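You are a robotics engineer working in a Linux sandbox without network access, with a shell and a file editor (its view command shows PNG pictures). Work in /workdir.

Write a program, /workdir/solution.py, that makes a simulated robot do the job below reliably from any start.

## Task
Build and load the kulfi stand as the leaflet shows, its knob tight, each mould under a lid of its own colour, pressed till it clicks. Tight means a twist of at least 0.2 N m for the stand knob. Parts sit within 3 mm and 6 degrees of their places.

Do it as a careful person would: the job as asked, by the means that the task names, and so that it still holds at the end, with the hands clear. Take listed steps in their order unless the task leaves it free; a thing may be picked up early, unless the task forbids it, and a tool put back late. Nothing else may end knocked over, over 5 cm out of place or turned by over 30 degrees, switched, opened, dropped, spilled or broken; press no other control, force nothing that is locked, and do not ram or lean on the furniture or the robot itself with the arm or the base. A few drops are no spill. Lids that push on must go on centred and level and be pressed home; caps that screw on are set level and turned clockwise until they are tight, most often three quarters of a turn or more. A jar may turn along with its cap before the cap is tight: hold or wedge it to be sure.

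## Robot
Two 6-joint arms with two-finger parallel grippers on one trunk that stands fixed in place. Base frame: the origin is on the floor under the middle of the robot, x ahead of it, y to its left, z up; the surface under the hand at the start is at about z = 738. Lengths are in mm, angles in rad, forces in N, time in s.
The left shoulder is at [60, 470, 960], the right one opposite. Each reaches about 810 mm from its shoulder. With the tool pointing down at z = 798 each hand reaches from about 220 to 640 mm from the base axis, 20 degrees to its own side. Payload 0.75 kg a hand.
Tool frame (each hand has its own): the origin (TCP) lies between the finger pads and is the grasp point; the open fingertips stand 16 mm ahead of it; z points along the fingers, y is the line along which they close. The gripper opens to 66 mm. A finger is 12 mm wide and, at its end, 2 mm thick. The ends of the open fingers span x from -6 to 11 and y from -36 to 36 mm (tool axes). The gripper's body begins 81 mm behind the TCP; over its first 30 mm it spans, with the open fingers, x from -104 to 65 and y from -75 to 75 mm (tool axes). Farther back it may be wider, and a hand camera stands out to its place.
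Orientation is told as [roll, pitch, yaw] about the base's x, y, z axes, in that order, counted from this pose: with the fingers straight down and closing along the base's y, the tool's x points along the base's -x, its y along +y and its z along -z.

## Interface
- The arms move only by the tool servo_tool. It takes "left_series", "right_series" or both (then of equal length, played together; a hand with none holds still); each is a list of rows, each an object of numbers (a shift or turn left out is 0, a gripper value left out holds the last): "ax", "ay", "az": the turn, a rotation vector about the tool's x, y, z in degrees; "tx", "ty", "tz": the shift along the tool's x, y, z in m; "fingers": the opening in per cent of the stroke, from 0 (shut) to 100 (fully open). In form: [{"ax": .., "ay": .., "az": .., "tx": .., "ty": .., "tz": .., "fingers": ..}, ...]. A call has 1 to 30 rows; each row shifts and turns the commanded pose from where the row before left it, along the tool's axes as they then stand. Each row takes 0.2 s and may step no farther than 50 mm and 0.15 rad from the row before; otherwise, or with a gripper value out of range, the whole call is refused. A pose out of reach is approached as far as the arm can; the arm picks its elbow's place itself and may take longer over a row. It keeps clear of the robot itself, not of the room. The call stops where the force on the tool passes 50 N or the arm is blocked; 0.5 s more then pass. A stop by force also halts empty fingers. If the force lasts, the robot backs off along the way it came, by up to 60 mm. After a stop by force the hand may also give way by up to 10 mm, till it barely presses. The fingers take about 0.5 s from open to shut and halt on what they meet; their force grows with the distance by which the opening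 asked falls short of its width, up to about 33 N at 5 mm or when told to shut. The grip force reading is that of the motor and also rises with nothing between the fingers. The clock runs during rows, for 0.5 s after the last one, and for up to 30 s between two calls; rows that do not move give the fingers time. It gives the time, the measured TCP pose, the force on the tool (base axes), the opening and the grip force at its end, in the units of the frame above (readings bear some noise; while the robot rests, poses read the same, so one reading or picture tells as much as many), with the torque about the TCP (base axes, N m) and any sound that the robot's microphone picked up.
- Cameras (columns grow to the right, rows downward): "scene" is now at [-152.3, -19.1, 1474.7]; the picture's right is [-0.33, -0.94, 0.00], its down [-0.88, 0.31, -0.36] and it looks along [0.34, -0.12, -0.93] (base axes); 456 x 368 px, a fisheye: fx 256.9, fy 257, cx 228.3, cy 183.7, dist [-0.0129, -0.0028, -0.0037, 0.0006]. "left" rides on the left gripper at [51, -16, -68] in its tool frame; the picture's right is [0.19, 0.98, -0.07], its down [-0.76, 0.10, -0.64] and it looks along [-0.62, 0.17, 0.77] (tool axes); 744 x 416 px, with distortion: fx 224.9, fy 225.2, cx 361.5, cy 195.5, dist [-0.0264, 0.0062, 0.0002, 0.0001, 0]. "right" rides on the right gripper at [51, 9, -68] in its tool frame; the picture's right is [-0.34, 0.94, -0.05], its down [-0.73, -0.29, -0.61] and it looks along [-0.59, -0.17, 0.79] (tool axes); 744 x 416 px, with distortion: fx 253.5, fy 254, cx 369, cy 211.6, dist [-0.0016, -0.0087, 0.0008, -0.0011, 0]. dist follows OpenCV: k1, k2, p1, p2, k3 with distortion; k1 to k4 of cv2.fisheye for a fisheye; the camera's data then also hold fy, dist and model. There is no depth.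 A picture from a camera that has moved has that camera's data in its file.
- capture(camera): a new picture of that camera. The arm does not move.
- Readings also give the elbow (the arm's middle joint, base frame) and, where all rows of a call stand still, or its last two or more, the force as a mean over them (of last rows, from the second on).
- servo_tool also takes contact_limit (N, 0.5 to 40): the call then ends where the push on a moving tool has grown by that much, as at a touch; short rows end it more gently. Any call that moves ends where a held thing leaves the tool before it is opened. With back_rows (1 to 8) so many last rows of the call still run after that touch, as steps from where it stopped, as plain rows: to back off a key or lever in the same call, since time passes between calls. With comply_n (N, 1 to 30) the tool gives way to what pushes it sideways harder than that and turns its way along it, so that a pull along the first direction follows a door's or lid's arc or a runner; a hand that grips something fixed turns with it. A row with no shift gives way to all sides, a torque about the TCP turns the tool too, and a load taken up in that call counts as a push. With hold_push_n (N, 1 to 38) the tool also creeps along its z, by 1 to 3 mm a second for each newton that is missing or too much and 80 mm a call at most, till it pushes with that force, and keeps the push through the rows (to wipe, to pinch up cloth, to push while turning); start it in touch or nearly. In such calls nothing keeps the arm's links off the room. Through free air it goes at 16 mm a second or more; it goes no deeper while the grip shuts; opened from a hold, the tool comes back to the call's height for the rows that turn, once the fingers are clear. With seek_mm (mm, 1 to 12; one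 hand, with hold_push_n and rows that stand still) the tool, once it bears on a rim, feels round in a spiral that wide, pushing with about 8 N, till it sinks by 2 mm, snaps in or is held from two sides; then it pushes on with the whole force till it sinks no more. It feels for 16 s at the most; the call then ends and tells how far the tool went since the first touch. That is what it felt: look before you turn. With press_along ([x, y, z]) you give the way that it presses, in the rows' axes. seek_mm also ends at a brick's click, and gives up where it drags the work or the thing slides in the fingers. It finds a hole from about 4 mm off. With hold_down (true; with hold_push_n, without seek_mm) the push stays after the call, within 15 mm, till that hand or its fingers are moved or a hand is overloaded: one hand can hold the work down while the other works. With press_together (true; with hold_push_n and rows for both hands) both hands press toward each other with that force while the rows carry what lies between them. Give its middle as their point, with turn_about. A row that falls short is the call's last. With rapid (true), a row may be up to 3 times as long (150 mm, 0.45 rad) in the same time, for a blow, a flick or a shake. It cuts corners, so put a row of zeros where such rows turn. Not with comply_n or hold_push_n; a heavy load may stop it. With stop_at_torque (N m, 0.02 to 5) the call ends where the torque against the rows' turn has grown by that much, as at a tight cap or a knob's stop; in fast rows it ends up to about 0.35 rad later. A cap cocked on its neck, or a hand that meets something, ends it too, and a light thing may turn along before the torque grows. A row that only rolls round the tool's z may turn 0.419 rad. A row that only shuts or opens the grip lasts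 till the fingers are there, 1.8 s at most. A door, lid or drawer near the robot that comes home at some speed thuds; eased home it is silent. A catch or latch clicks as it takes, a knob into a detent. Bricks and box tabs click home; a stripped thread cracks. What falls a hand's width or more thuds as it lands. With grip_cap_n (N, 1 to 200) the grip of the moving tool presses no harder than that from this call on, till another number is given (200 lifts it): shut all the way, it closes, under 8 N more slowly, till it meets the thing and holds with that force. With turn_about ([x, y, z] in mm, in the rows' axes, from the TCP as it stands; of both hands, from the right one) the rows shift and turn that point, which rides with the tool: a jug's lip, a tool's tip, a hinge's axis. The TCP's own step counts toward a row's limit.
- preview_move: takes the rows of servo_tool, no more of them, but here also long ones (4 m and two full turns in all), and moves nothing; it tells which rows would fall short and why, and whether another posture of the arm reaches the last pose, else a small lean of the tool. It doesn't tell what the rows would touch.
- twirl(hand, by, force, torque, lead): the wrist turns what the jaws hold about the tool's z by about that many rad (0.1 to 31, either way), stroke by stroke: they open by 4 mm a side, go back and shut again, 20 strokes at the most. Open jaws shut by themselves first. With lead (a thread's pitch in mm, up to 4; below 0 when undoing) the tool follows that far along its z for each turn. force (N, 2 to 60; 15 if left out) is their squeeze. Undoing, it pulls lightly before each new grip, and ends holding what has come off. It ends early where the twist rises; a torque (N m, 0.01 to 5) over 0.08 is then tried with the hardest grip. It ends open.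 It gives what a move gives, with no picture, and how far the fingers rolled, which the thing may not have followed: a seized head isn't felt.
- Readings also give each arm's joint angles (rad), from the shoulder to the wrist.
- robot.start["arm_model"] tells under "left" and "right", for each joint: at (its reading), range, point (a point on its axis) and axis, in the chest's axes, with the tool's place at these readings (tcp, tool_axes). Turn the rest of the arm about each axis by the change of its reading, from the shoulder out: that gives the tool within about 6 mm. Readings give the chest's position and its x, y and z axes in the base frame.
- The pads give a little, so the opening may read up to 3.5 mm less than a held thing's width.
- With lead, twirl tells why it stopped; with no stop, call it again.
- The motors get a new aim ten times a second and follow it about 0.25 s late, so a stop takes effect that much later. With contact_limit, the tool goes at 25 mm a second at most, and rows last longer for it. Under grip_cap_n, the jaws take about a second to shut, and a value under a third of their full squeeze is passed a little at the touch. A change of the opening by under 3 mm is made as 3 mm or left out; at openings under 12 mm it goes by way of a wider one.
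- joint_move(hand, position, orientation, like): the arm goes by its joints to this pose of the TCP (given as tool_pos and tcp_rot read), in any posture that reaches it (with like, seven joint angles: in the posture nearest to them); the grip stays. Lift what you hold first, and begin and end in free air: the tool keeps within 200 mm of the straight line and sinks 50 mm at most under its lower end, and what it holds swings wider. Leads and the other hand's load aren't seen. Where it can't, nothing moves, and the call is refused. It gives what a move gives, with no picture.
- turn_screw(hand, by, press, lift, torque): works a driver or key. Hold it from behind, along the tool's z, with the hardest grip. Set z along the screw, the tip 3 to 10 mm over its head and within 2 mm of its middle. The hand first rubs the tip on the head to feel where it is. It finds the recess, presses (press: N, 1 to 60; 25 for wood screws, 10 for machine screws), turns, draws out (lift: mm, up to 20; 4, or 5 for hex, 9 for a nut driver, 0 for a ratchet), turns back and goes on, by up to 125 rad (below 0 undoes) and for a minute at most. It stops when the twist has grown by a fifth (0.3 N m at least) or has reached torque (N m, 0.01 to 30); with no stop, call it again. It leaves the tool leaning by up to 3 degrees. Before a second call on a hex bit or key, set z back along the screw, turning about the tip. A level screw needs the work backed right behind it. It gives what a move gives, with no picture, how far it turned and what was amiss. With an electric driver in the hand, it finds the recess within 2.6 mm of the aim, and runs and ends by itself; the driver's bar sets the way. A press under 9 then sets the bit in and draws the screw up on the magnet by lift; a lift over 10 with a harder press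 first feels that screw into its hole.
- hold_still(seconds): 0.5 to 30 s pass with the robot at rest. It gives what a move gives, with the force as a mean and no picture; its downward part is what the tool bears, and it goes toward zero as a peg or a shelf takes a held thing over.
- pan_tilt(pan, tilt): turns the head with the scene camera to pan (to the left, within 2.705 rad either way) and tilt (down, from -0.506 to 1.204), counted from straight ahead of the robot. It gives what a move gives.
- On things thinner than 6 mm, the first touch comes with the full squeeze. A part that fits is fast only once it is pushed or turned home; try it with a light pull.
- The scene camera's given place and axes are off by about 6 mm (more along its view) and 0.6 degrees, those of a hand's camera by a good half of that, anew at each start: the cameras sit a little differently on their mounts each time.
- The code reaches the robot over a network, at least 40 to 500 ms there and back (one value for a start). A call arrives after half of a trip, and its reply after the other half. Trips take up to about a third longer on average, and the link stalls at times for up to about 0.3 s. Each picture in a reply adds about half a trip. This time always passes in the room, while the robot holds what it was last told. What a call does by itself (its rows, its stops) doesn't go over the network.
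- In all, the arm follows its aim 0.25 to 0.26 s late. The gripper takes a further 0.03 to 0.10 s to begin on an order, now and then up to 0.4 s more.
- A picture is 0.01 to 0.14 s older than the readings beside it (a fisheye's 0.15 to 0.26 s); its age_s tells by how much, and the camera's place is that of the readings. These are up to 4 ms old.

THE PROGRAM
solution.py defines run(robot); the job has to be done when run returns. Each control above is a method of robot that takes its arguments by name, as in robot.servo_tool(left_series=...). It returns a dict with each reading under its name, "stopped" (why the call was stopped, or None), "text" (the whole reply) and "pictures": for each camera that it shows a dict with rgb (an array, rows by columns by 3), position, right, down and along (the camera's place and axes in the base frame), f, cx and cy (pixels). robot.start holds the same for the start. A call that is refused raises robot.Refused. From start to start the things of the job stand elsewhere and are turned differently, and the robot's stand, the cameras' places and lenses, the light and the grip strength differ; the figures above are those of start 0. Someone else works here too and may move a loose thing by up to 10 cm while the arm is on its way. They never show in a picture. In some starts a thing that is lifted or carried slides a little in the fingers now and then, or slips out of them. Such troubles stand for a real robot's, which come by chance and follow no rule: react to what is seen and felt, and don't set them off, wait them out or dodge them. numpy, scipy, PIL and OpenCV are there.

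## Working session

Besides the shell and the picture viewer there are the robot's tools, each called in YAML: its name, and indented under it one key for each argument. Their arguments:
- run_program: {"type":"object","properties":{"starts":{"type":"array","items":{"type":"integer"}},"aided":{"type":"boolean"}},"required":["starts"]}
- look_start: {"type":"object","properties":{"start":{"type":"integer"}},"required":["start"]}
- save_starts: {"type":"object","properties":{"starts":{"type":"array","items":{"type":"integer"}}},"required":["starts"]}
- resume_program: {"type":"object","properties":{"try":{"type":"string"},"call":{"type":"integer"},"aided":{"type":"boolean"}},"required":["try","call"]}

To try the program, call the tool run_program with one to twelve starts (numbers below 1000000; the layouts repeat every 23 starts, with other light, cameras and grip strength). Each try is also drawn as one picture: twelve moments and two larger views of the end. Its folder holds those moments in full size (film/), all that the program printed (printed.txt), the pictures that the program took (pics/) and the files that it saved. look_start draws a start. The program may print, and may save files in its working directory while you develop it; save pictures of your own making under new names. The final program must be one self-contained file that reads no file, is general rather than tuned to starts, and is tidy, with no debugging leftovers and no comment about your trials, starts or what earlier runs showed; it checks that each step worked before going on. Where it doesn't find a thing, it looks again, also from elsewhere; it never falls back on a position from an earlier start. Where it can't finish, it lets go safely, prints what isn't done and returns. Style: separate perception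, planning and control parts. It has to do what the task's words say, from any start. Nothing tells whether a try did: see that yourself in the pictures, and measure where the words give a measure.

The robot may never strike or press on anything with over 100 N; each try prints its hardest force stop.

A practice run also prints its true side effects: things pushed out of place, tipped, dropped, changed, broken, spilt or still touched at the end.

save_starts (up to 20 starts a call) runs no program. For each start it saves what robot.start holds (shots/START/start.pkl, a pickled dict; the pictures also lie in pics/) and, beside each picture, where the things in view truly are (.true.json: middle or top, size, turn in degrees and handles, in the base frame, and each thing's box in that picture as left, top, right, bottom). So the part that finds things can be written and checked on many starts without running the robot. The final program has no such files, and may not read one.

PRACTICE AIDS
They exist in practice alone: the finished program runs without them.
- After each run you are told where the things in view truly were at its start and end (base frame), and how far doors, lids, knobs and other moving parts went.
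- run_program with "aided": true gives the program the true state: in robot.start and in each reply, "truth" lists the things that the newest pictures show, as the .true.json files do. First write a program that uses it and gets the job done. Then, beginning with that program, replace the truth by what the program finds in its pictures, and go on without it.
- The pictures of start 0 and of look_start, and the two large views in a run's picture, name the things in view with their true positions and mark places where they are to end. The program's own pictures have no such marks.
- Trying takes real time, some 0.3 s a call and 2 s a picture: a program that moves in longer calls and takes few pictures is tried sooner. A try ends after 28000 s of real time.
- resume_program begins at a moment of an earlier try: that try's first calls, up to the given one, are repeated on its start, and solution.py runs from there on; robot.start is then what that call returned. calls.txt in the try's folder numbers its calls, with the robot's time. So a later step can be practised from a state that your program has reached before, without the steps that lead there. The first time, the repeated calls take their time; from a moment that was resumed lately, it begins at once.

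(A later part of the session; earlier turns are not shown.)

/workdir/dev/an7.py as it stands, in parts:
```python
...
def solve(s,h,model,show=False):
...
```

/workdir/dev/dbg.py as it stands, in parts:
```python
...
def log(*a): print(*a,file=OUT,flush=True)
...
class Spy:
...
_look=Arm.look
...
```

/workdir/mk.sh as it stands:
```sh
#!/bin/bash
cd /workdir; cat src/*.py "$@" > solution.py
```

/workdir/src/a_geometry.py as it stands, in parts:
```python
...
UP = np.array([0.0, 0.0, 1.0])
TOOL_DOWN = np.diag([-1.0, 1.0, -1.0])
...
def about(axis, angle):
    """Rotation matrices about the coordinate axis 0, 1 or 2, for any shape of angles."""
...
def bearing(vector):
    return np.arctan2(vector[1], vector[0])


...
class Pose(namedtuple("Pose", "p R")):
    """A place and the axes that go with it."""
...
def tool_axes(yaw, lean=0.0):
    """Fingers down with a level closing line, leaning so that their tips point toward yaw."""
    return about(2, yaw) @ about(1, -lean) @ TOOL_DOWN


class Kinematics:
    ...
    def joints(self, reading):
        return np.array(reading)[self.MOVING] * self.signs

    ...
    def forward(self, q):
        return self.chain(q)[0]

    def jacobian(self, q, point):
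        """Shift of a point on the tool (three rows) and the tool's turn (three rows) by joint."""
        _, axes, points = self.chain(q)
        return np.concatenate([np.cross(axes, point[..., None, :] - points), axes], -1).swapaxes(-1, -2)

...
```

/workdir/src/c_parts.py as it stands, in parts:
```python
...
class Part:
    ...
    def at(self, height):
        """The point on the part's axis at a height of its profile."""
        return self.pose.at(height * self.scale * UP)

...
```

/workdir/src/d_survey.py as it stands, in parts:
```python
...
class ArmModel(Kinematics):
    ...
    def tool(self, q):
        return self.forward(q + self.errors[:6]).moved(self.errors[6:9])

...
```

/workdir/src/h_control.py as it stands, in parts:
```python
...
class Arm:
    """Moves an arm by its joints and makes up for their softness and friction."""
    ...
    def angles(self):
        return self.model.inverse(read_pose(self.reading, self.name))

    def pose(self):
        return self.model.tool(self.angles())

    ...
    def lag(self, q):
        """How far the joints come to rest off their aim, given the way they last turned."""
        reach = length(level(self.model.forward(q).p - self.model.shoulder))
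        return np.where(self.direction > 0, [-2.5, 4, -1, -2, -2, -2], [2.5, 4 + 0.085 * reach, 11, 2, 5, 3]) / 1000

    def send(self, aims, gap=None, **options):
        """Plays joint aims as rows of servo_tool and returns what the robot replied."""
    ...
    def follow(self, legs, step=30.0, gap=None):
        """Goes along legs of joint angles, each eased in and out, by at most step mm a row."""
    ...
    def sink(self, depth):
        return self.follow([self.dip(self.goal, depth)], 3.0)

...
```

```bash
cd /workdir; for s in 9 12; do grep -v "sup 0.[0-3]" runs/013_start$s/out.txt | cut -c1-170; done
```

```text
surveyed 77.97909712791443
  fit recognise base [47, 50] sup 0.89 seen 0.86 p [467.8  20.9 748.1] d [-0.2 -0.3  0. ] ax [0. 0.]
  fit recognise base [47, 50, 52] sup 0.92 seen 0.77 p [468.   20.9 748.1] d [0.2 0.  0.1] ax [0. 0.]
  settle #56 tries 3 [-0.33 -0.15  0.28] trim [ 2. -2. -9. -1.  6. -0.]
drag [-158.22   14.72   -0.  ] 7.1 [-0.25  1.3  -5.13 -0.87  2.32 -2.71] z 0.8210446248840526
drag [-5.38 -1.91 -0.  ] 7.1 [ 7.81  2.35 -5.56  8.62 -1.02 -5.7 ] z 0.29216147879890286
drag [ 0.69 -0.55 -0.  ] 7.1 [ 7.21  1.28 -3.81  9.1   0.87 -6.63] z 0.2755254805333607
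  fit recognise base [70, 73] sup 0.93 seen 0.95 p [307.9  35.6 749.3] d [0.5 0.3 1.1] ax [0. 0.]
== tube 73
  fit recognise tube [76, 79] sup 0.99 seen 1.00 p [ 435.3 -325.7  755.5] d [-0.7 -0.7  1.5] ax [-0.1 -0.1]
  fit recognise tube [76, 79, 81] sup 0.99 seen 1.00 p [ 435.3 -325.7  755.4] d [-0.   1.  -0.1] ax [-0.2 -0.2]
  settle #86 tries 4 [-0.51  0.12 -0.78] trim [-0.  6. -7. -2.  5. -1.]
gap 19.0 lean 0.15342207772978028 q [ 0.37  0.46  1.87  0.    0.79 -0.03]
  fit find_hold tube [91] sup 0.98 seen 0.70 p [305.8  34.  841.9] d [-1.  -0.2  0.9] ax [-0.4 -0.1]
  fit run tube [91] sup 0.97 seen 0.80 p [307.9  35.7 749.2] d [ 0.   0.1 -0. ] ax [0. 0.]
peck tube aim [0. 0. 0.] est [-0.11 -0.03  0.  ] after [-1.35  0.26 -3.56] lag [ 0. -7. 11.  2. -8.  5.]
peck tube aim [-0.02  0.43  0.  ] est [-0.5   0.17  0.  ] after [-1.25 -0.07 -4.47] lag [ -2.  -8.  16.   4. -13.  -4.]
peck tube aim [-0.39 -0.46  0.  ] est [-0.9 -0.9  0. ] after [-1.67 -0.07 -3.58] lag [  1.  -9.  15.   1. -12.   8.]
peck tube aim [0.73 0.1  0.  ] est [0.19 0.13 0.  ] after [-1.8   0.15 -6.31] lag [ 0. -1.  8.  3. -3. -0.]
peck tube aim [-0.7   0.49  0.  ] est [-0.66  0.92  0.  ] after [-1.2   0.66 -3.47] lag [ 0. -7.  5.  1. -6. -2.]
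peck tube aim [ 0.21 -0.93  0.  ] est [-0.12 -0.65  0.  ] after [-1.71 -0.2  -4.45] lag [ 1. -8. 11.  2. -8.  4.]
peck tube aim [0.52 0.91 0.  ] est [0.07 0.84 0.  ] after [-0.5   1.84  0.41] lag [  1. -13.   5.   3.  -1.   0.]
peck tube aim [-1.08 -0.34  0.  ] est [-0.96  0.46  0.  ] after [-1.81  0.1  -4.77] lag [  2.  -6.   9.  -1. -10.   2.]
peck tube aim [ 1.1  -0.51  0.  ] est [ 1.05 -1.15  0.  ] after [0.76 0.23 0.37] lag [  1. -19.  17.   2. -14.   3.]
peck tube aim [-0.49  1.18  0.  ] est [-0.66  1.05  0.  ] after [-1.9   2.15  0.18] lag [  2. -21.  23.  -0. -15.   3.]
peck tube aim [-0.46 -1.27  0.  ] est [-0.86 -1.33  0.  ] after [-1.83 -0.42 -3.36] lag [ 2. -8.  9.  2. -6.  4.]
peck tube aim [1.26 0.66 0.  ] est [0.96 0.36 0.  ] after [1.45 0.75 0.28] lag [  0. -13.   7.  -0.  -6.   8.]
peck tube aim [-1.43  0.38  0.  ] est [-1.9   0.31  0.  ] after [-2.01  0.31 -1.96] lag [ 0. -5.  1.  0. -0.  1.]
peck tube aim [ 0.83 -1.3   0.  ] est [ 0.63 -2.02  0.  ] after [ 0.67 -1.41  0.2 ] lag [ -0. -11.   6.  -0.  -4.  -0.]
  fit find_hold tube [143] sup 0.98 seen 0.70 p [309.3  36.8 834.4] d [-0.   0.1  0.1] ax [-0.2 -0.8]
  settle #145 tries 2 [0.57 1.18 5.73] trim [  1.  27. -54.  -2.  26.  -2.]
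seated [-0.33  1.23  0.92] [ 1.59 -2.78 -8.17 -0.25  9.4  -0.4 ]
  fit run tube [152] sup 0.85 seen 1.00 p [307.8  35.9 758.2] d [0.1 0.8 0.1] ax [-0. -0.]
== disc 152
  fit recognise disc [155, 158] sup 1.00 seen 0.99 p [ 549.7 -266.5  755.1] d [ 0.   0.1 -0.1] ax [ 0. -0.]
  fit recognise disc [155, 158, 160] sup 1.00 seen 0.97 p [ 549.8 -266.4  755. ] d [ 0.   0.1 -0.1] ax [ 0.  -0.1]
  settle #165 tries 4 [-0.95 -0.33 -1.38] trim [  8.  15. -30.  -5.  16.   8.]
gap 21.2 lean 0.044381508419630226 q [ 0.4   0.86  1.18 -0.    1.09 -0.04]
  fit find_hold disc [170] sup 0.83 seen 0.66 p [305.3  30.3 841.6] d [-0.5 -0.4 -0.1] ax [ 0.  -0.3]
peck disc aim [0. 0. 0.] est [-0.48  0.3   0.  ] after [ 0.04  0.92 -1.27] lag [ 1. -8.  5.  1. -5. -0.]
peck disc aim [0.25 0.35 0.  ] est [0.32 0.58 0.  ] after [-0.15  1.33 -0.96] lag [  1. -10.   4.   0.  -2.   5.]
peck disc aim [-0.59 -0.13  0.  ] est [-0.77  0.32  0.  ] after [-0.57  1.33 -0.75] lag [ 2. -5. -3.  2.  4.  4.]
peck disc aim [ 0.64 -0.37  0.  ] est [0.76 0.25 0.  ] after [ 0.46  1.2  -3.26] lag [ 2. -5.  8.  0. -8.  3.]
peck disc aim [-0.26  0.82  0.  ] est [-0.42  1.41  0.  ] after [-0.5   2.3  -0.67] lag [  1. -15.  10.   3.  -7.   4.]
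peck disc aim [-0.4  -0.87  0.  ] est [ 0.06 -0.21  0.  ] after [ 0.02  1.05 -3.45] lag [ 1. -5.  3.  6. -5.  1.]
peck disc aim [0.97 0.4  0.  ] est [0.34 0.39 0.  ] after [ 0.21  1.76 -4.83] lag [ 1. -3.  3.  2. -3.  6.]
peck disc aim [-1.06  0.39  0.  ] est [-0.83  0.62  0.  ] after [-0.04  1.37 -3.08] lag [  1.  -5.   5.   4. -11.   5.]
peck disc aim [ 0.56 -1.07  0.  ] est [ 0.38 -0.74  0.  ] after [-0.16  0.5  -2.95] lag [ 1. -6.  8.  3. -5.  3.]
peck disc aim [0.33 1.24 0.  ] est [0.65 1.43 0.  ] after [ 0.13  2.31 -2.96] lag [ 1. -7.  5.  2. -6.  1.]
peck disc aim [-1.14 -0.73  0.  ] est [-0.99 -0.08  0.  ] after [-0.62  1.52 -3.74] lag [ 3. -3. -1.  2. -2. -1.]
peck disc aim [ 1.4  -0.24  0.  ] est [1.12 0.27 0.  ] after [-0.78  1.99 -5.31] lag [ 1. -7. 14.  4. -6. -1.]
peck disc aim [-0.9   1.17  0.  ] est [-1.21  1.12  0.  ] after [-0.61  1.82 -1.37] lag [-1. -7.  6.  5. -7. -0.]
peck disc aim [-0.13 -1.54  0.  ] est [-0.27 -1.    0.  ] after [ 0.74 -0.96  2.6 ] lag [  1. -16.   5.   1.  -5.  -5.]
  fit find_hold disc [223] sup 0.82 seen 0.67 p [309.2  37.7 830.7] d [ 0.  -0.  -3.1] ax [-0.3 -1. ]
  settle #226 tries 3 [0.49 0.95 4.1 ] trim [ -3.  30. -65.  -4.  35.  -3.]
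seated [-0.65  1.2   2.96] [  0.97  -3.57 -13.52   2.62  17.04   0.89]
surveyed 80.06538033485413
  fit recognise base [46, 49] sup 0.90 seen 0.88 p [489.8 103.2 744.4] d [ 0.1 -0.1 -0.2] ax [0. 0.]
  fit recognise base [46, 49, 51] sup 0.93 seen 0.79 p [489.8 103.3 744.3] d [ 0.   0.1 -0.1] ax [0.1 0.1]
  settle #60 tries 8 [-0.72  0.92 -2.02] trim [  1.   2. -16.  -2.  11.   4.]
drag [-164.97  -64.22   -0.  ] 8.2 [ 1.12 -5.04  8.67  0.35 -5.79  7.42] z 0.31568331598862187
drag [-2.33  2.31 -0.  ] 8.2 [  2.15   8.45 -13.66   1.21   4.29  -1.3 ] z -0.5922947937656318
  fit recognise base [73, 76] sup 0.96 seen 0.87 p [328.3  36.5 745.6] d [0.8 0.7 1.4] ax [0.1 0. ]
== tube 76
  fit recognise tube [79, 82] sup 0.97 seen 1.00 p [ 466.9 -117.1  752.8] d [ 0.9  1.9 -3.2] ax [ 0.2 -0.2]
  fit recognise tube [79, 82, 84] sup 0.96 seen 1.00 p [ 466.9 -116.8  753. ] d [-0.   0.2  0.2] ax [ 0.2 -0.3]
  settle #88 tries 3 [0.39 0.25 0.66] trim [ 1. -2. -4. -2.  3.  2.]
gap 22.1 lean 0.2841259315691013 q [ 0.69  0.82  1.15  0.07  1.2  -0.04]
  fit find_hold tube [92] sup 0.88 seen 0.74 p [326.8  36.  849.5] d [-1.5  1.   1.6] ax [-0.3 -0.3]
  fit run tube [92] sup 0.93 seen 0.59 p [328.4  36.7 745.6] d [ 0.1  0.2 -0. ] ax [0.1 0. ]
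peck tube aim [0. 0. 0.] est [-0.17 -0.83  0.  ] after [-0.25  0.05 -3.05] lag [ -1.   2. -10.   3.   6.  -6.]
peck tube aim [-0.18  0.39  0.  ] est [ 0.86 -0.28  0.  ] after [-1.2  -0.06 -2.23] lag [-0. -3.  3.  2. -0. -4.]
peck tube aim [-0.18 -0.58  0.  ] est [-1.52  1.23  0.  ] after [-0.54  1.33  1.37] lag [  2.  -7. -10.   3.   6.  -1.]
peck tube aim [0.64 0.37 0.  ] est [ 0.64 -0.15  0.  ] after [-0.3   0.99  0.96] lag [ 1. -4. -2.  3.  4. -1.]
peck tube aim [-0.84  0.18  0.  ] est [-1.55  0.64  0.  ] after [-0.9  -0.27 -2.82] lag [-1. -3. -1.  1. -0. -4.]
peck tube aim [ 0.55 -0.78  0.  ] est [1.51 0.11 0.  ] after [-0.79 -1.06 -5.63] lag [ 1.  0. -2.  0.  2. -6.]
peck tube aim [0.14 1.04 0.  ] est [1.13 0.21 0.  ] after [0.7  2.23 1.35] lag [  2. -13.   0.  -2.  -4.  -1.]
peck tube aim [-0.87 -0.73  0.  ] est [-1.41 -1.22  0.  ] after [-1.07 -0.03 -2.02] lag [  1.  10. -16.   1.  10.   2.]
peck tube aim [ 1.21 -0.05  0.  ] est [1.15 0.34 0.  ] after [0.65 1.02 0.98] lag [ 2. -7. -9.  1.  7.  2.]
peck tube aim [-0.91  0.91  0.  ] est [-1.49  1.02  0.  ] after [-0.52  2.63  1.2 ] lag [ 1. -8. -6.  2.  0. -3.]
peck tube aim [ 0.06 -1.35  0.  ] est [-0.55 -1.05  0.  ] after [-0.98 -0.87 -3.92] lag [ 1. -1. -2.  1. -0.  3.]
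peck tube aim [0.91 1.09 0.  ] est [0.03 1.65 0.  ] after [0.26 2.09 1.21] lag [ 2. -3. -3. -1.  3. -6.]
peck tube aim [-1.47 -0.2   0.  ] est [ 0.05 -0.6   0.  ] after [-1.24 -1.38 -7.46] lag [-0. -1.  3. -4. -7.  1.]
peck tube aim [ 1.26 -0.88  0.  ] est [ 1.07 -0.34 -0.  ] after [1.7  0.72 1.19] lag [  1.  -2. -13.   1.   6.  -4.]
  fit find_hold tube [157] sup 0.93 seen 0.71 p [330.   37.8 842.4] d [ 0.  -0.1  0.2] ax [-0.3 -0.4]
  settle #165 tries 8 [1.17 1.58 5.95] trim [-2. -4. -8. -5.  8. -7.]
seated [-0.43  0.54  2.09] [ 0.85 -4.37 -8.89  0.66 14.12 -4.45]
  fit run tube [172] sup 0.85 seen 1.00 p [327.7  35.6 757.4] d [-0.6 -0.5  1.5] ax [-0. -0.]
== disc 172
  fit recognise disc [175, 178] sup 0.97 seen 0.89 p [ 637.7 -136.2  752.8] d [0.6 0.3 0.6] ax [0.2 0. ]
  fit recognise disc [175, 178, 180] sup 0.68 seen 0.86 p [ 637.7 -136.2  752.8] d [-0.  1. -0.] ax [0.2 0. ]
  settle #187 tries 6 [-0.57 -0.32 -0.38] trim [ -1.   5. -37.  -4.  17.  -3.]
gap 0.0 lean 19.802209378865122 q [0.51 1.16 0.6  0.04 1.07 0.08]
Traceback (most recent call last):
  File "solution.py", line 1243, in run
    v=arm.look();hold=find_hold(v,part,hold);part.pose=v.model.tool(v.state)@hold.inverse()
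                                                                             ^^^^^^^^^^^^
AttributeError: 'NoneType' object has no attribute 'inverse'
```

```bash
cd /workdir; cat > dev/e9.py <<'E'
def run(robot):
    robot=Spy(robot);arm=Arm(robot,'right');m=arm.model
    yaw=bearing(np.array([315,40,0])-m.shoulder);goal=Pose(np.array([315,40,865.]),tool_axes(yaw));F=about(2,yaw);pt=np.array([2.5,0,40])
    q=m.angles(goal);arm.follow([q]);sk=np.array([1,1,1,1,-1,1])
    def err(): return (arm.pose().at(pt)-m.tool(arm.goal).at(pt))@F
    def cam(): return (m.tool(_look(arm).state).at(pt)-m.tool(arm.goal).at(pt))@F
    def sync():
        P=m.forward(arm.aim);arm.reading=robot.joint_move(hand='right',position=P.p.tolist(),orientation=Rotation.from_matrix(P.R@TOOL_DOWN).as_euler('xyz').tolist(),like=arm.reading['right_joint angles'])
    for mode in ('eased','linear','dither'):
        L=[];sync()
        for k in range(10):
            if mode=='eased': arm.follow([q-.014*sk,q],6.)
            else:
                arm.direction=sk;arm.goal=q;a=q-arm.lag(q);b=a-.016*sk-[0,.045,.012,0,0,0]
                if mode=='linear': arm.send([b,b,a-.016*sk,a-.012*sk,a-.008*sk,a-.004*sk,a,a])
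                else:
                    w=np.array([1,0,0,1,1,1]);a=q-arm.lag(q)*(1-w);d=1-w
                    arm.send([b,b]+[a-x*d+y*w for x,y in ((.016,.012),(.016,.012),(.016,-.009),(.016,-.009),(.016,.006),(.012,.006),(.008,-.004),(.004,-.004),(0,.002),(0,.002),(0,0),(0,0))])
            r=[err()];arm.reading=robot.hold_still(seconds=2);r+=[err(),cam()];arm.sink(5);r+=[err(),cam()];L.append(np.concatenate(r))
        log(mode);log(np.round(L,1));log(np.mean(L,0));log(np.std(L,0))
E
./mk.sh dev/dbg.py dev/e9.py
```

```text
(no output)
```

run_program:
  starts: [9]
  aided: true

```text
start 9: the program ran to its end; ended at 251 s after 155 calls; force stops 0; side effects: none; picture: runs/014_start9/film.png
truly, at the start (base frame, mm): kulfi stand base middle [470.0, 22.0, 786.0], turned -99.0 degrees; spacer tube middle [438.0, -325.0, 775.0], turned -62.0 degrees; mould holder disc middle [553.0, -266.0, 763.0], turned 160.0 degrees; pistachio kulfi mould middle [634.0, 346.0, 799.0], turned 69.0 degrees; mango kulfi mould middle [559.0, 287.0, 799.0], turned -170.0 degrees; rose kulfi mould middle [613.0, 208.0, 799.0], turned -102.0 degrees; pistachio kulfi mould middle [549.0, 218.0, 799.0], turned -121.0 degrees; mango kulfi mould middle [570.0, 355.0, 799.0], turned 100.0 degrees; rose kulfi mould middle [623.0, 277.0, 799.0], turned 146.0 degrees; stand knob middle [379.0, -231.0, 766.0], turned -69.0 degrees; green mould lid middle [399.0, 376.0, 761.0], turned 144.0 degrees; yellow mould lid middle [494.0, 229.0, 764.0], turned 14.0 degrees; pink mould lid middle [490.0, 287.0, 764.0], turned 22.0 degrees; green mould lid middle [496.0, 357.0, 764.0], turned -115.0 degrees; yellow mould lid middle [405.0, 180.0, 761.0], turned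 -25.0 degrees; pink mould lid middle [429.0, 304.0, 764.0], turned -1.0 degrees
truly, at the end (base frame, mm): kulfi stand base middle [470.0, 22.0, 786.0], turned -99.0 degrees; mould holder disc middle [553.0, -266.0, 763.0], turned 160.0 degrees; pistachio kulfi mould middle [634.0, 346.0, 799.0], turned 69.0 degrees; mango kulfi mould middle [559.0, 287.0, 799.0], turned -170.0 degrees; rose kulfi mould middle [613.0, 208.0, 799.0], turned -102.0 degrees; pistachio kulfi mould middle [549.0, 218.0, 799.0], turned -121.0 degrees; mango kulfi mould middle [570.0, 355.0, 799.0], turned 100.0 degrees; rose kulfi mould middle [623.0, 277.0, 799.0], turned 146.0 degrees; stand knob middle [379.0, -231.0, 766.0], turned -69.0 degrees; green mould lid middle [399.0, 376.0, 761.0], turned 144.0 degrees; yellow mould lid middle [494.0, 229.0, 764.0], turned 14.0 degrees; pink mould lid middle [490.0, 287.0, 764.0], turned 22.0 degrees; green mould lid middle [496.0, 357.0, 764.0], turned -115.0 degrees; yellow mould lid middle [405.0, 180.0, 761.0], turned -25.0 degrees; pink mould lid middle [429.0, 304.0, 764.0], turned -1.0 degrees; mould board middle [536.0, 290.0, 764.0], turned -99.0 degrees
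```

```bash
cd /workdir; cat runs/014_start9/out.txt
```

```text
eased
[[-1.6  0.5 -5.2 -1.6  0.5 -5.2 -2.1  0.  -4.9 -1.   0.6 -3.5 -1.3  0.2 -3.6]
 [-0.6 -0.6 -2.6 -0.6 -0.6 -2.6 -0.8 -0.9 -2.5 -0.5  0.2 -1.7 -0.5 -0.  -1.6]
 [-1.7 -0.3 -4.3 -1.7 -0.3 -4.3 -1.8 -0.4 -4.1 -0.6 -0.3 -1.6 -0.6 -0.2 -1.5]
 [-0.9 -0.7 -2.6 -0.9 -0.4 -3.2 -1.5 -0.9 -3.3 -1.3 -0.2 -3.  -1.4 -0.5 -3. ]
 [-2.7 -0.5 -5.6 -2.6 -0.6 -5.6 -2.8 -1.1 -5.4 -2.8 -0.4 -5.  -3.  -0.6 -4.7]
 [-0.4 -0.1 -2.  -0.4 -0.1 -2.  -0.4 -0.4 -1.9 -2.2  0.7 -2.9 -2.6  0.4 -2.7]
 [-1.6 -0.8 -3.3 -1.6 -0.8 -3.4 -1.9 -1.2 -3.1 -0.9 -0.3 -2.5 -1.2 -0.7 -2.4]
 [-1.7 -0.3 -1.8 -1.7 -0.3 -1.8 -1.7 -0.6 -1.8 -1.1  0.1 -1.7 -1.3 -0.2 -1.7]
 [-1.8 -0.6 -2.2 -2.5 -0.3 -3.4 -2.5 -1.  -3.2 -1.7 -0.3 -2.6 -2.  -0.5 -2.4]
 [-1.5 -0.9 -1.8 -1.6 -0.9 -2.2 -1.9 -1.2 -2.4 -3.5  0.3 -4.5 -3.8  0.  -4.3]]
[-1.44 -0.43 -3.13 -1.52 -0.39 -3.36 -1.75 -0.75 -3.25 -1.56  0.04 -2.9  -1.77 -0.2  -2.78]
[0.64 0.39 1.33 0.69 0.38 1.24 0.67 0.4  1.16 0.93 0.36 1.09 1.01 0.35 1.05]
linear
[[-0.1 -0.5 -2.8 -0.1 -0.5 -2.8 -0.4 -0.7 -2.6 -0.6  0.  -3.  -1.  -0.5 -3. ]
 [-0.4 -0.6 -2.6 -0.4 -0.6 -2.6 -0.5 -0.9 -2.3 -1.1  0.1 -3.6 -1.5 -0.2 -3.7]
 [-0.8 -0.2 -3.7 -0.8 -0.2 -3.7 -1.2 -0.5 -3.7 -0.5  0.4 -2.5 -1.1 -0.4 -2.6]
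 [-1.9 -0.4 -5.2 -1.9 -0.4 -5.2 -2.3 -0.5 -4.9 -0.3  0.1 -2.5 -0.5 -0.4 -2.2]
 [-0.5 -0.4 -3.4 -0.5 -0.4 -3.4 -0.8 -0.7 -3.4 -0.2 -0.2 -2.3 -0.1 -0.7 -2.3]
 [-1.  -0.7 -3.7 -1.  -0.7 -3.7 -0.9 -1.  -3.4 -0.5 -0.3 -3.2 -0.9 -0.6 -3.3]
 [-0.6 -0.5 -2.  -0.6 -0.5 -2.  -0.9 -0.8 -2.1 -1.7 -0.  -3.7 -2.  -0.5 -3.8]
 [-1.  -0.6 -3.5 -1.  -0.6 -3.6 -1.3 -1.1 -3.4 -0.3 -0.4 -2.6 -0.5 -0.5 -2.5]
 [ 0.1 -0.9 -1.6  0.1 -0.9 -1.6  0.1 -1.1 -1.5 -1.1  0.3 -4.2 -1.5 -0.1 -3.9]
 [-1.7 -1.6 -4.7 -1.7 -1.6 -4.7 -2.  -1.9 -4.6 -0.4 -0.2 -3.9 -1.1 -0.5 -3.8]]
[-0.77 -0.63 -3.31 -0.77 -0.63 -3.32 -1.03 -0.92 -3.19 -0.66 -0.02 -3.15 -1.02 -0.43 -3.11]
[0.6  0.38 1.05 0.6  0.38 1.05 0.69 0.39 1.03 0.44 0.24 0.63 0.54 0.17 0.64]
dither
[[-3.2  1.5 -5.9 -2.8  1.4 -6.3 -3.2  0.8 -6.1 -1.9  1.4 -5.7 -2.2  1.1 -5.3]
 [-1.3  0.3 -3.6 -1.3  0.3 -3.6 -1.5 -0.2 -3.6 -0.1  0.3 -2.8 -0.2 -0.2 -2.7]
 [-3.2  0.6 -5.6 -3.2  0.6 -5.6 -3.5  0.2 -5.6 -0.8  0.7 -3.7 -1.2  0.4 -3.4]
 [-1.4  0.4 -4.6 -1.4  0.5 -4.6 -1.4  0.  -4.2 -2.2  1.5 -5.6 -2.4  0.8 -5.5]
 [-1.2  0.9 -3.4 -1.2  0.9 -3.4 -1.5  0.6 -3.4 -0.9  1.  -3.2 -1.4  0.5 -3.1]
 [-2.7 -0.4 -6.4 -2.7 -0.4 -6.4 -3.3 -0.7 -5.9 -2.   0.8 -5.2 -2.2  0.6 -5.1]
 [-1.  -0.4 -3.7 -1.  -0.4 -3.7 -1.1 -0.4 -3.4 -0.7  0.8 -4.4 -1.2  0.7 -4.2]
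 [-2.3 -0.1 -3.6 -2.3 -0.1 -3.7 -2.6 -0.2 -3.5 -1.5  0.6 -4.3 -1.9  0.3 -4.4]
 [-3.2  1.1 -4.8 -3.2  1.1 -4.8 -3.2  0.5 -4.5 -2.7  1.3 -5.6 -2.7  1.  -5.5]
 [-4.3  0.6 -5.4 -4.3  0.6 -5.4 -4.5  0.1 -5.3 -1.1  1.8 -3.6 -1.2  1.7 -3.7]]
[-2.38  0.45 -4.68 -2.34  0.45 -4.73 -2.56  0.07 -4.54 -1.4   1.02 -4.4  -1.65  0.69 -4.28]
[1.05 0.58 1.03 1.02 0.58 1.08 1.08 0.43 1.03 0.76 0.45 1.01 0.71 0.47 1.  ]
```

```bash
cd /workdir; cat > dev/e9.py <<'E'
def run(robot):
    robot=Spy(robot);arm=Arm(robot,'right');m=arm.model;sk=np.array([1,1,1,1,-1,1]);pt=np.array([2.5,0,40])
    for P in ([315,40,865.],[270,-50,865.]):
        yaw=bearing(np.array(P)-m.shoulder);goal=Pose(np.array(P),tool_axes(yaw));F=about(2,yaw)
        q=m.angles(goal);arm.follow([q])
        def err(): return np.r_[(arm.pose().at(pt)-m.tool(arm.goal).at(pt))@F,(arm.angles()-arm.aim)*1e3,(m.joints(arm.reading['right_joint angles'])-arm.aim)*1e3]
        for k in range(3):
            arm.follow([q-.014*sk,q],6.);L=[err()]
            for j in range(2): arm.send([arm.aim]*3);L.append(err())
            for j in range(5): arm.sink(2.5);L.append(err())
            log(np.round(L,1))
E
./mk.sh dev/dbg.py dev/e9.py
```

```text
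(no output)
```

run_program:
  starts: [9]
  aided: true

```text
start 9: the program ran to its end; ended at 95 s after 51 calls; force stops 0; side effects: none; picture: runs/015_start9/film.png
truly, at the start (base frame, mm): kulfi stand base middle [470.0, 22.0, 786.0], turned -99.0 degrees; spacer tube middle [438.0, -325.0, 775.0], turned -62.0 degrees; mould holder disc middle [553.0, -266.0, 763.0], turned 160.0 degrees; pistachio kulfi mould middle [634.0, 346.0, 799.0], turned 69.0 degrees; mango kulfi mould middle [559.0, 287.0, 799.0], turned -170.0 degrees; rose kulfi mould middle [613.0, 208.0, 799.0], turned -102.0 degrees; pistachio kulfi mould middle [549.0, 218.0, 799.0], turned -121.0 degrees; mango kulfi mould middle [570.0, 355.0, 799.0], turned 100.0 degrees; rose kulfi mould middle [623.0, 277.0, 799.0], turned 146.0 degrees; stand knob middle [379.0, -231.0, 766.0], turned -69.0 degrees; green mould lid middle [399.0, 376.0, 761.0], turned 144.0 degrees; yellow mould lid middle [494.0, 229.0, 764.0], turned 14.0 degrees; pink mould lid middle [490.0, 287.0, 764.0], turned 22.0 degrees; green mould lid middle [496.0, 357.0, 764.0], turned -115.0 degrees; yellow mould lid middle [405.0, 180.0, 761.0], turned -25.0 degrees; pink mould lid middle [429.0, 304.0, 764.0], turned -1.0 degrees
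truly, at the end (base frame, mm): kulfi stand base middle [470.0, 22.0, 786.0], turned -99.0 degrees; mould holder disc middle [553.0, -266.0, 763.0], turned 160.0 degrees; pistachio kulfi mould middle [634.0, 346.0, 799.0], turned 69.0 degrees; mango kulfi mould middle [559.0, 287.0, 799.0], turned -170.0 degrees; rose kulfi mould middle [613.0, 208.0, 799.0], turned -102.0 degrees; pistachio kulfi mould middle [549.0, 218.0, 799.0], turned -121.0 degrees; mango kulfi mould middle [570.0, 355.0, 799.0], turned 100.0 degrees; rose kulfi mould middle [623.0, 277.0, 799.0], turned 146.0 degrees; stand knob middle [379.0, -231.0, 766.0], turned -69.0 degrees; green mould lid middle [399.0, 376.0, 761.0], turned 144.0 degrees; yellow mould lid middle [494.0, 229.0, 764.0], turned 14.0 degrees; pink mould lid middle [490.0, 287.0, 764.0], turned 22.0 degrees; green mould lid middle [496.0, 357.0, 764.0], turned -115.0 degrees; yellow mould lid middle [405.0, 180.0, 761.0], turned -25.0 degrees; pink mould lid middle [429.0, 304.0, 764.0], turned -1.0 degrees; lid board middle [503.0, -258.0, 759.0], turned -86.0 degrees
```

```bash
cd /workdir; cat runs/015_start9/out.txt
```

```text
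[[-1.3 -0.3 -5.4 -3.   7.5 10.5 -2.  -5.  -7.3 -2.7  6.  11.3 -2.  -3.8 -7. ]
 [-1.3 -0.3 -5.4 -3.   7.5 10.5 -2.  -5.  -7.3 -2.7  6.  11.3 -2.  -3.8 -7. ]
 [-1.3 -0.3 -5.4 -3.   7.5 10.5 -2.  -5.  -7.3 -2.7  6.  11.3 -2.  -3.8 -7. ]
 [-2.  -0.1 -5.8 -2.6  7.5 11.9 -2.1 -3.7 -6.8 -2.7  8.6  9.3 -2.   0.2 -7. ]
 [-0.9 -0.1 -3.6 -2.6  4.7  9.7 -2.1 -4.2 -6.8 -2.7  4.2  9.3 -2.  -1.8 -7. ]
 [-0.9 -0.1 -4.  -2.6  4.7 11.1 -2.1 -6.  -6.8 -2.7  6.8  7.3 -2.   0.2 -7. ]
 [-0.5  0.1 -2.6 -3.2  2.7 10.2 -0.1 -5.5 -7.7 -2.7  4.4  7.3  0.  -1.8 -7. ]
 [-2.3  0.4 -6.8 -2.5 14.8  1.3 -0.2  5.  -7.  -2.7 14.   2.3  0.   7.2 -7. ]]
[[-1.8 -0.2 -5.5 -2.   7.3 11.2 -4.  -3.5  1.  -2.7  8.   7.3 -4.   0.2  0. ]
 [-1.8 -0.2 -5.5 -2.   7.3 11.2 -4.  -3.5  1.  -2.7  8.   7.3 -4.   0.2  0. ]
 [-1.8 -0.2 -5.5 -2.   7.3 11.2 -4.  -3.5  1.  -2.7  8.   7.3 -4.   0.2  0. ]
 [-2.2 -0.1 -5.8 -2.7  9.2  8.5 -2.  -0.1  0.1 -1.7 10.6  5.3 -2.   3.2  0. ]
 [-1.1 -0.1 -5.2 -2.7  8.9  7.1 -2.  -2.8  0.1 -1.7  8.2  7.3 -2.  -1.8  0. ]
 [-1.7  0.3 -5.3 -2.   9.1  7.2 -1.9 -0.4  0.8 -1.7 10.8  4.3 -2.   3.2  0. ]
 [-1.9  0.2 -7.  -2.2 13.5  4.5 -1.9  0.5  0.5 -1.7 13.4  4.3 -2.   1.2  0. ]
 [-1.3  0.5 -6.2 -1.7 10.3  7.8 -1.9 -4.1  1.1 -1.7 10.   7.3 -2.  -1.8  0. ]]
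[[-0.4 -0.5 -3.5 -2.5  6.7  5.5 -4.  -2.3 -1.5 -2.7  8.   2.3 -4.   0.2 -2. ]
 [-0.4 -0.5 -3.6 -2.5  6.8  5.7 -4.  -2.5 -1.5 -2.7  8.   2.3 -4.   0.2 -2. ]
 [-0.4 -0.5 -3.6 -2.5  6.8  5.7 -4.  -2.5 -1.5 -2.7  8.   4.3 -4.   0.2 -2. ]
 [-0.1  0.3 -2.6 -1.1  3.7  8.4 -4.  -5.4 -1.1 -1.7  5.6  4.3 -4.   0.2 -2. ]
 [-1.7  0.5 -6.6 -0.7 16.1 -2.  -4.   6.1 -0.7 -1.7 15.2 -1.7 -4.   7.2 -2. ]
 [-0.7  0.5 -5.8 -0.8 12.9  1.6 -4.  -0.6 -0.8 -1.7 10.8  2.3 -4.   0.2 -2. ]
 [-1.9  0.8 -6.7 -0.7 13.2  4.  -3.   1.3 -0.8 -1.7 13.4  4.3 -4.   1.2 -2. ]
 [-1.9  0.9 -7.4 -0.9 17.7 -2.2 -2.   5.6 -1.2 -1.7 17.  -2.7 -2.   7.2 -2. ]]
[[ 0.4  0.7 -1.5  1.   7.3 -1.1 -6.4  1.8 -3.3  0.3  6.6 -2.7 -5.   5.5 -4. ]
 [ 0.4  0.7 -1.5  1.   7.3 -1.1 -6.4  1.8 -3.3  0.3  6.6 -2.7 -5.   5.5 -4. ]
 [ 0.4  0.7 -1.6  1.   7.4 -1.  -6.4  1.6 -3.3  0.3  6.6 -2.7 -5.   5.5 -4. ]
 [-2.8  1.7 -5.6  0.1 13.1  4.1  0.3  3.5 -1.1  0.3 12.3  2.3  0.   5.5 -2. ]
 [-0.9  2.1 -3.9  0.9  9.6  3.7  0.3 -2.  -0.3  0.3  8.   2.3  0.   0.5 -2. ]
 [-2.   2.  -4.2  0.9 10.9  2.6  0.2  3.5 -2.4  0.3  9.6  4.3  0.   3.5 -2. ]
 [-0.8  2.  -2.6  0.8  6.8  3.8  0.2 -0.9 -2.5  0.3  6.3  4.3  0.   0.5 -2. ]
 [-1.8  2.1 -3.8  1.   9.1  4.3  0.2  0.9 -2.3  0.3  7.9  4.3  0.   2.5 -2. ]]
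[[-0.4  0.8 -2.5  0.3  6.3  4.3 -4.2 -2.6 -1.   0.3  4.6  4.3 -4.   0.5 -2. ]
 [-0.4  0.8 -2.5  0.3  6.3  4.3 -4.2 -2.6 -1.   0.3  4.6  4.3 -4.   0.5 -2. ]
 [-0.4  0.8 -2.5  0.3  6.3  4.3 -4.2 -2.6 -1.   0.3  4.6  4.3 -4.   0.5 -2. ]
 [-1.4  1.2 -3.6  1.1  6.2  8.5 -4.2 -5.  -0.2  0.3  6.3  7.3 -4.  -2.5 -2. ]
 [-1.4  1.2 -3.5  0.6  5.9  8.7 -3.1 -5.3 -1.2  0.3  5.   7.3 -4.  -2.5 -2. ]
 [-2.2  1.3 -4.1  0.4  7.3  8.7 -2.  -2.9 -1.9  0.3  6.6  7.3 -4.  -1.5 -2. ]
 [-1.2  1.3 -2.6  0.4  4.1  8.5 -2.  -5.  -1.9  0.3  3.3  7.3 -4.  -2.5 -2. ]
 [-1.6  1.3 -3.5  0.4  5.6  9.3 -2.  -5.6 -1.9  0.3  4.9  9.3 -2.  -2.5 -2. ]]
[[-1.1  1.6 -3.6  0.9  7.4  6.5 -2.  -3.8  0.7  0.3  4.6  7.3 -4.  -2.5  0. ]
 [-1.1  1.6 -3.6  0.9  7.4  6.5 -2.  -3.8  0.7  0.3  4.6  7.3 -2.  -2.5  0. ]
 [-1.1  1.6 -3.6  0.9  7.4  6.5 -2.  -3.8  0.7  0.3  4.6  7.3 -2.  -2.5  0. ]
 [-2.   1.5 -4.2  0.7  7.   9.4 -2.  -4.7  0.5  0.3  5.3  9.3 -2.  -2.5  0. ]
 [-1.4  1.7 -2.8  1.   2.8 11.6 -2.  -8.   0.8  0.3  1.  11.3 -2.  -6.5  0. ]
 [-1.9  1.5 -3.1  0.7  4.3 10.  -2.  -4.3  0.5  0.3  2.6 11.3 -2.  -4.5  0. ]
 [-2.6  1.7 -4.7  1.1  5.3 14.3 -1.9 -9.   0.8  0.3  4.3 13.3 -2.  -6.5  0. ]
 [-2.3  1.7 -3.7  1.2  3.7 13.5 -1.9 -7.9  0.9  0.3  2.9 13.3 -2.  -6.5  0. ]]
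```

```bash
cd /workdir; cat > dev/e9.py <<'E'
def run(robot):
  robot=Spy(robot)
  for h,P in (('right',[315,40,865.]),('left',[330,20,865.])):
        arm=Arm(robot,h);m=arm.model;sk=np.array([1,1,1,1,-1,1]);pt=np.array([2.5,0,40])
        yaw=bearing(np.array(P)-m.shoulder);goal=Pose(np.array(P),tool_axes(yaw));F=about(2,yaw)
        q=m.angles(goal);q0=arm.goal;arm.follow([q]);T=goal.at(pt)
        for k in range(4):
            arm.follow([q-.014*sk,q],6.);L=[];arm.send([arm.aim-[0,.012,0,0,0,0]])
            z0=(arm.pose().at(pt)-T)[2]
            for dz in (0,0,0,0,-1,-2,-3,-4,-6,-8):
                e=T+UP*(z0+dz)-arm.pose().at(pt);J=m.jacobian(arm.angles(),m.forward(arm.angles()).at(pt))[:3]
                dq=np.zeros(6)
                if dz: dq[2:5]=np.linalg.solve(J[:,2:5],e)
                else: dq[3:5]=np.linalg.solve(J[:2,3:5],e[:2])
                a=arm.angles();arm.send([arm.aim+dq*s for s in (.33,.66,1,1)])
                L.append(np.r_[(arm.pose().at(pt)-T-UP*(z0+dz))@F,dq[2:5]*1e3,(arm.angles()-a)[:5]*1e3])
            log(np.round(L,1))
        arm.follow([q0])
E
./mk.sh dev/dbg.py dev/e9.py
```

```text
(no output)
```

run_program:
  starts: [9]
  aided: true

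```text
start 9: the program crashed; ended at 91 s after 54 calls; force stops 0; side effects: none; picture: runs/016_start9/film.png
truly, at the start (base frame, mm): kulfi stand base middle [470.0, 22.0, 786.0], turned -99.0 degrees; spacer tube middle [438.0, -325.0, 775.0], turned -62.0 degrees; mould holder disc middle [553.0, -266.0, 763.0], turned 160.0 degrees; pistachio kulfi mould middle [634.0, 346.0, 799.0], turned 69.0 degrees; mango kulfi mould middle [559.0, 287.0, 799.0], turned -170.0 degrees; rose kulfi mould middle [613.0, 208.0, 799.0], turned -102.0 degrees; pistachio kulfi mould middle [549.0, 218.0, 799.0], turned -121.0 degrees; mango kulfi mould middle [570.0, 355.0, 799.0], turned 100.0 degrees; rose kulfi mould middle [623.0, 277.0, 799.0], turned 146.0 degrees; stand knob middle [379.0, -231.0, 766.0], turned -69.0 degrees; green mould lid middle [399.0, 376.0, 761.0], turned 144.0 degrees; yellow mould lid middle [494.0, 229.0, 764.0], turned 14.0 degrees; pink mould lid middle [490.0, 287.0, 764.0], turned 22.0 degrees; green mould lid middle [496.0, 357.0, 764.0], turned -115.0 degrees; yellow mould lid middle [405.0, 180.0, 761.0], turned -25.0 degrees; pink mould lid middle [429.0, 304.0, 764.0], turned -1.0 degrees
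truly, at the end (base frame, mm): kulfi stand base middle [470.0, 22.0, 786.0], turned -99.0 degrees; spacer tube middle [438.0, -325.0, 775.0], turned -62.0 degrees; mould holder disc middle [553.0, -266.0, 763.0], turned 160.0 degrees; pistachio kulfi mould middle [634.0, 346.0, 799.0], turned 69.0 degrees; mango kulfi mould middle [559.0, 287.0, 799.0], turned -170.0 degrees; rose kulfi mould middle [613.0, 208.0, 799.0], turned -102.0 degrees; pistachio kulfi mould middle [549.0, 218.0, 799.0], turned -121.0 degrees; mango kulfi mould middle [570.0, 355.0, 799.0], turned 100.0 degrees; rose kulfi mould middle [623.0, 277.0, 799.0], turned 146.0 degrees; stand knob middle [379.0, -231.0, 766.0], turned -69.0 degrees; green mould lid middle [399.0, 376.0, 761.0], turned 144.0 degrees; yellow mould lid middle [494.0, 229.0, 764.0], turned 14.0 degrees; pink mould lid middle [490.0, 287.0, 764.0], turned 22.0 degrees; green mould lid middle [496.0, 357.0, 764.0], turned -115.0 degrees; yellow mould lid middle [405.0, 180.0, 761.0], turned -25.0 degrees; pink mould lid middle [429.0, 304.0, 764.0], turned -1.0 degrees
Traceback (most recent call last):
  File "solution.py", line 1227, in run
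    arm.follow([q-.014*sk,q],6.);L=[];arm.send([arm.aim-[0,.012,0,0,0,0]])
    ~~~~~~~~~~^^^^^^^^^^^^^^^^^^
  File "solution.py", line 1014, in follow
    return self.send(aims + aims[-1:], gap)
           ~~~~~~~~~^^^^^^^^^^^^^^^^^^^^^^^
  File "solution.py", line 998, in send
    raise Trouble(f"the {self.name} arm stopped: {self.reading['stopped'] or 'out of reach'}")
<run_path>.Trouble: the left arm stopped: out of reach
```

```bash
cd /workdir; cat runs/016_start9/out.txt | tr -d '[]' | sed 's/  */ /g'
```

```text
 -1.1 -0.1 0.6 0. 0.4 -6.2 -0.1 -0.7 -0.7 0. -0.6
 1.5 0.2 2.6 0. 0.6 -4.4 0.5 2. -10.5 0. 0.5
 -0.2 0.4 -2.1 0. -0.8 6.1 0.3 1. 13.9 0. -9.9
 -0.2 0.4 -2.1 0. -1.5 -0.7 0. 0. 0. 0. 0. 
 -0.2 0.4 -1.1 -3.7 -1.5 3.6 0. 0. 0. 0. 0. 
 -0.2 0.4 -0.1 -0.4 -1.5 -0.3 0. 0. 0. 0. 0. 
 -0.2 0.4 0.8 3. -1.5 -4.2 0. 0.1 0.2 0. -0.3
 0.3 -0.5 2. 6. -1.5 -7.8 0.1 -2.6 4.4 -4.1 -5.8
 0.6 -0.4 1.7 13.4 2.2 -14.3 0.2 1.7 4.5 -0. -7.2
 -0.1 -0.3 -0.3 12.4 1.8 -12.3 0.2 -0.1 13.7 -0. -13.6
 0. 0.1 -0.1 0. 2.8 -7.1 0.6 -0.9 2. 2. -9.1
 0. 0.1 -0.1 0. -0.6 0.2 0. 0. 0. 0. 0. 
 0. 0.1 -0.1 0. -0.6 0.2 0. 0. 0. 0. 0. 
 0. 0.1 -0.2 0. -0.6 0.2 0. 0.1 0.2 0. -0.3
 0. 0.1 0.8 2.6 -0.6 -2.8 0. 0. 0. 0. 0. 
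 0.3 0.3 0.2 6. -0.6 -6.7 0.3 -0.3 6. -0. -7.7
 0.6 0.4 1.2 4. -1.3 -3.5 0.1 0.6 -1.2 -0. -0.4
 0.7 0.3 1.2 7.3 -1.5 -6. -0.2 1. 1.4 0. -2.4
 0.3 0.1 1.3 10.7 -1.1 -9.7 -0.3 -0.5 7.4 0. -6.9
 -0.2 0.2 -0.9 11. -0.4 -11.7 0.2 0.8 12.7 -0. -13.4
 0.1 1.1 -1.4 0. -3.8 -6.5 0.4 -1.6 7.7 -0. -15.1
 -1. -0.6 -0.4 0. -4.7 0.6 -0.1 -0.4 -2.6 -7. 8. 
 0.8 0.4 0.4 0. 2.7 -4.2 0.5 0.4 -3.4 3. -3.9
 0.8 0.4 0.4 0. -1.6 3.5 0. 0. 0. 0. 0. 
 -0.3 0.4 1.9 4.6 -1.6 -1.8 -0. 1.4 -4.4 0. 9. 
 0.4 -0.3 -1.2 9.7 -1.6 -12.3 -0.8 -1.3 16.2 -1. -20.9
 0.3 -0.4 -0.6 -0.8 1.4 2.6 -0.1 -0.2 1.7 -0. -1.5
 0.3 -0.4 0.4 1.3 1.6 -0.2 0. 0. 0. 0. 0. 
 -0.6 -0.2 -0.9 8. 1.6 -8.1 0.2 0.2 10.8 -0. -9. 
 -0.5 -0.2 1.1 3.6 1. -6.8 0.1 0.5 -1. 0. 0.5
 -0. 0.3 -1.3 0. -1.5 -2.3 -0. 1.2 2. 0. -5.2
 -0. 0.3 -1.3 0. -1.5 -0.1 0. 0. 0. 0. 0. 
 -0. 0.3 -1.3 0. -1.5 -0.1 0. 0. 0. 0. 0. 
 -0.1 -0.5 -1.3 0. -1.5 -0.1 1.4 0.9 -1.7 -7. 1.8
 -0.1 -0.5 -0.3 -1. 2.2 0.7 0. 0. 0. 0. 0. 
 0.3 -0.5 0.7 2.3 2.2 -3.2 0.1 -0.5 1. -0. -2.5
 -0.8 -0.5 -1.2 5.7 2. -5.4 -0.1 -1.2 12.1 -0. -8.9
 -0.8 -0.4 -0.2 -0.7 2.2 -2.4 0.2 -0.3 0.5 0. -0.2
 0.6 2.2 2. 6. 1.8 -10.5 0.3 2.4 -5.4 10.1 -1.1
 0.2 1.5 -2.7 13.4 -9.1 -13.1 0. -1.8 26. -3. -28.2
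 #54 servo_tool: left hand out of reach, approached as far as the arm can: row 1 (row 1: the arm would meet the other arm; short by 5.0 mm and 0.0 rad)
```

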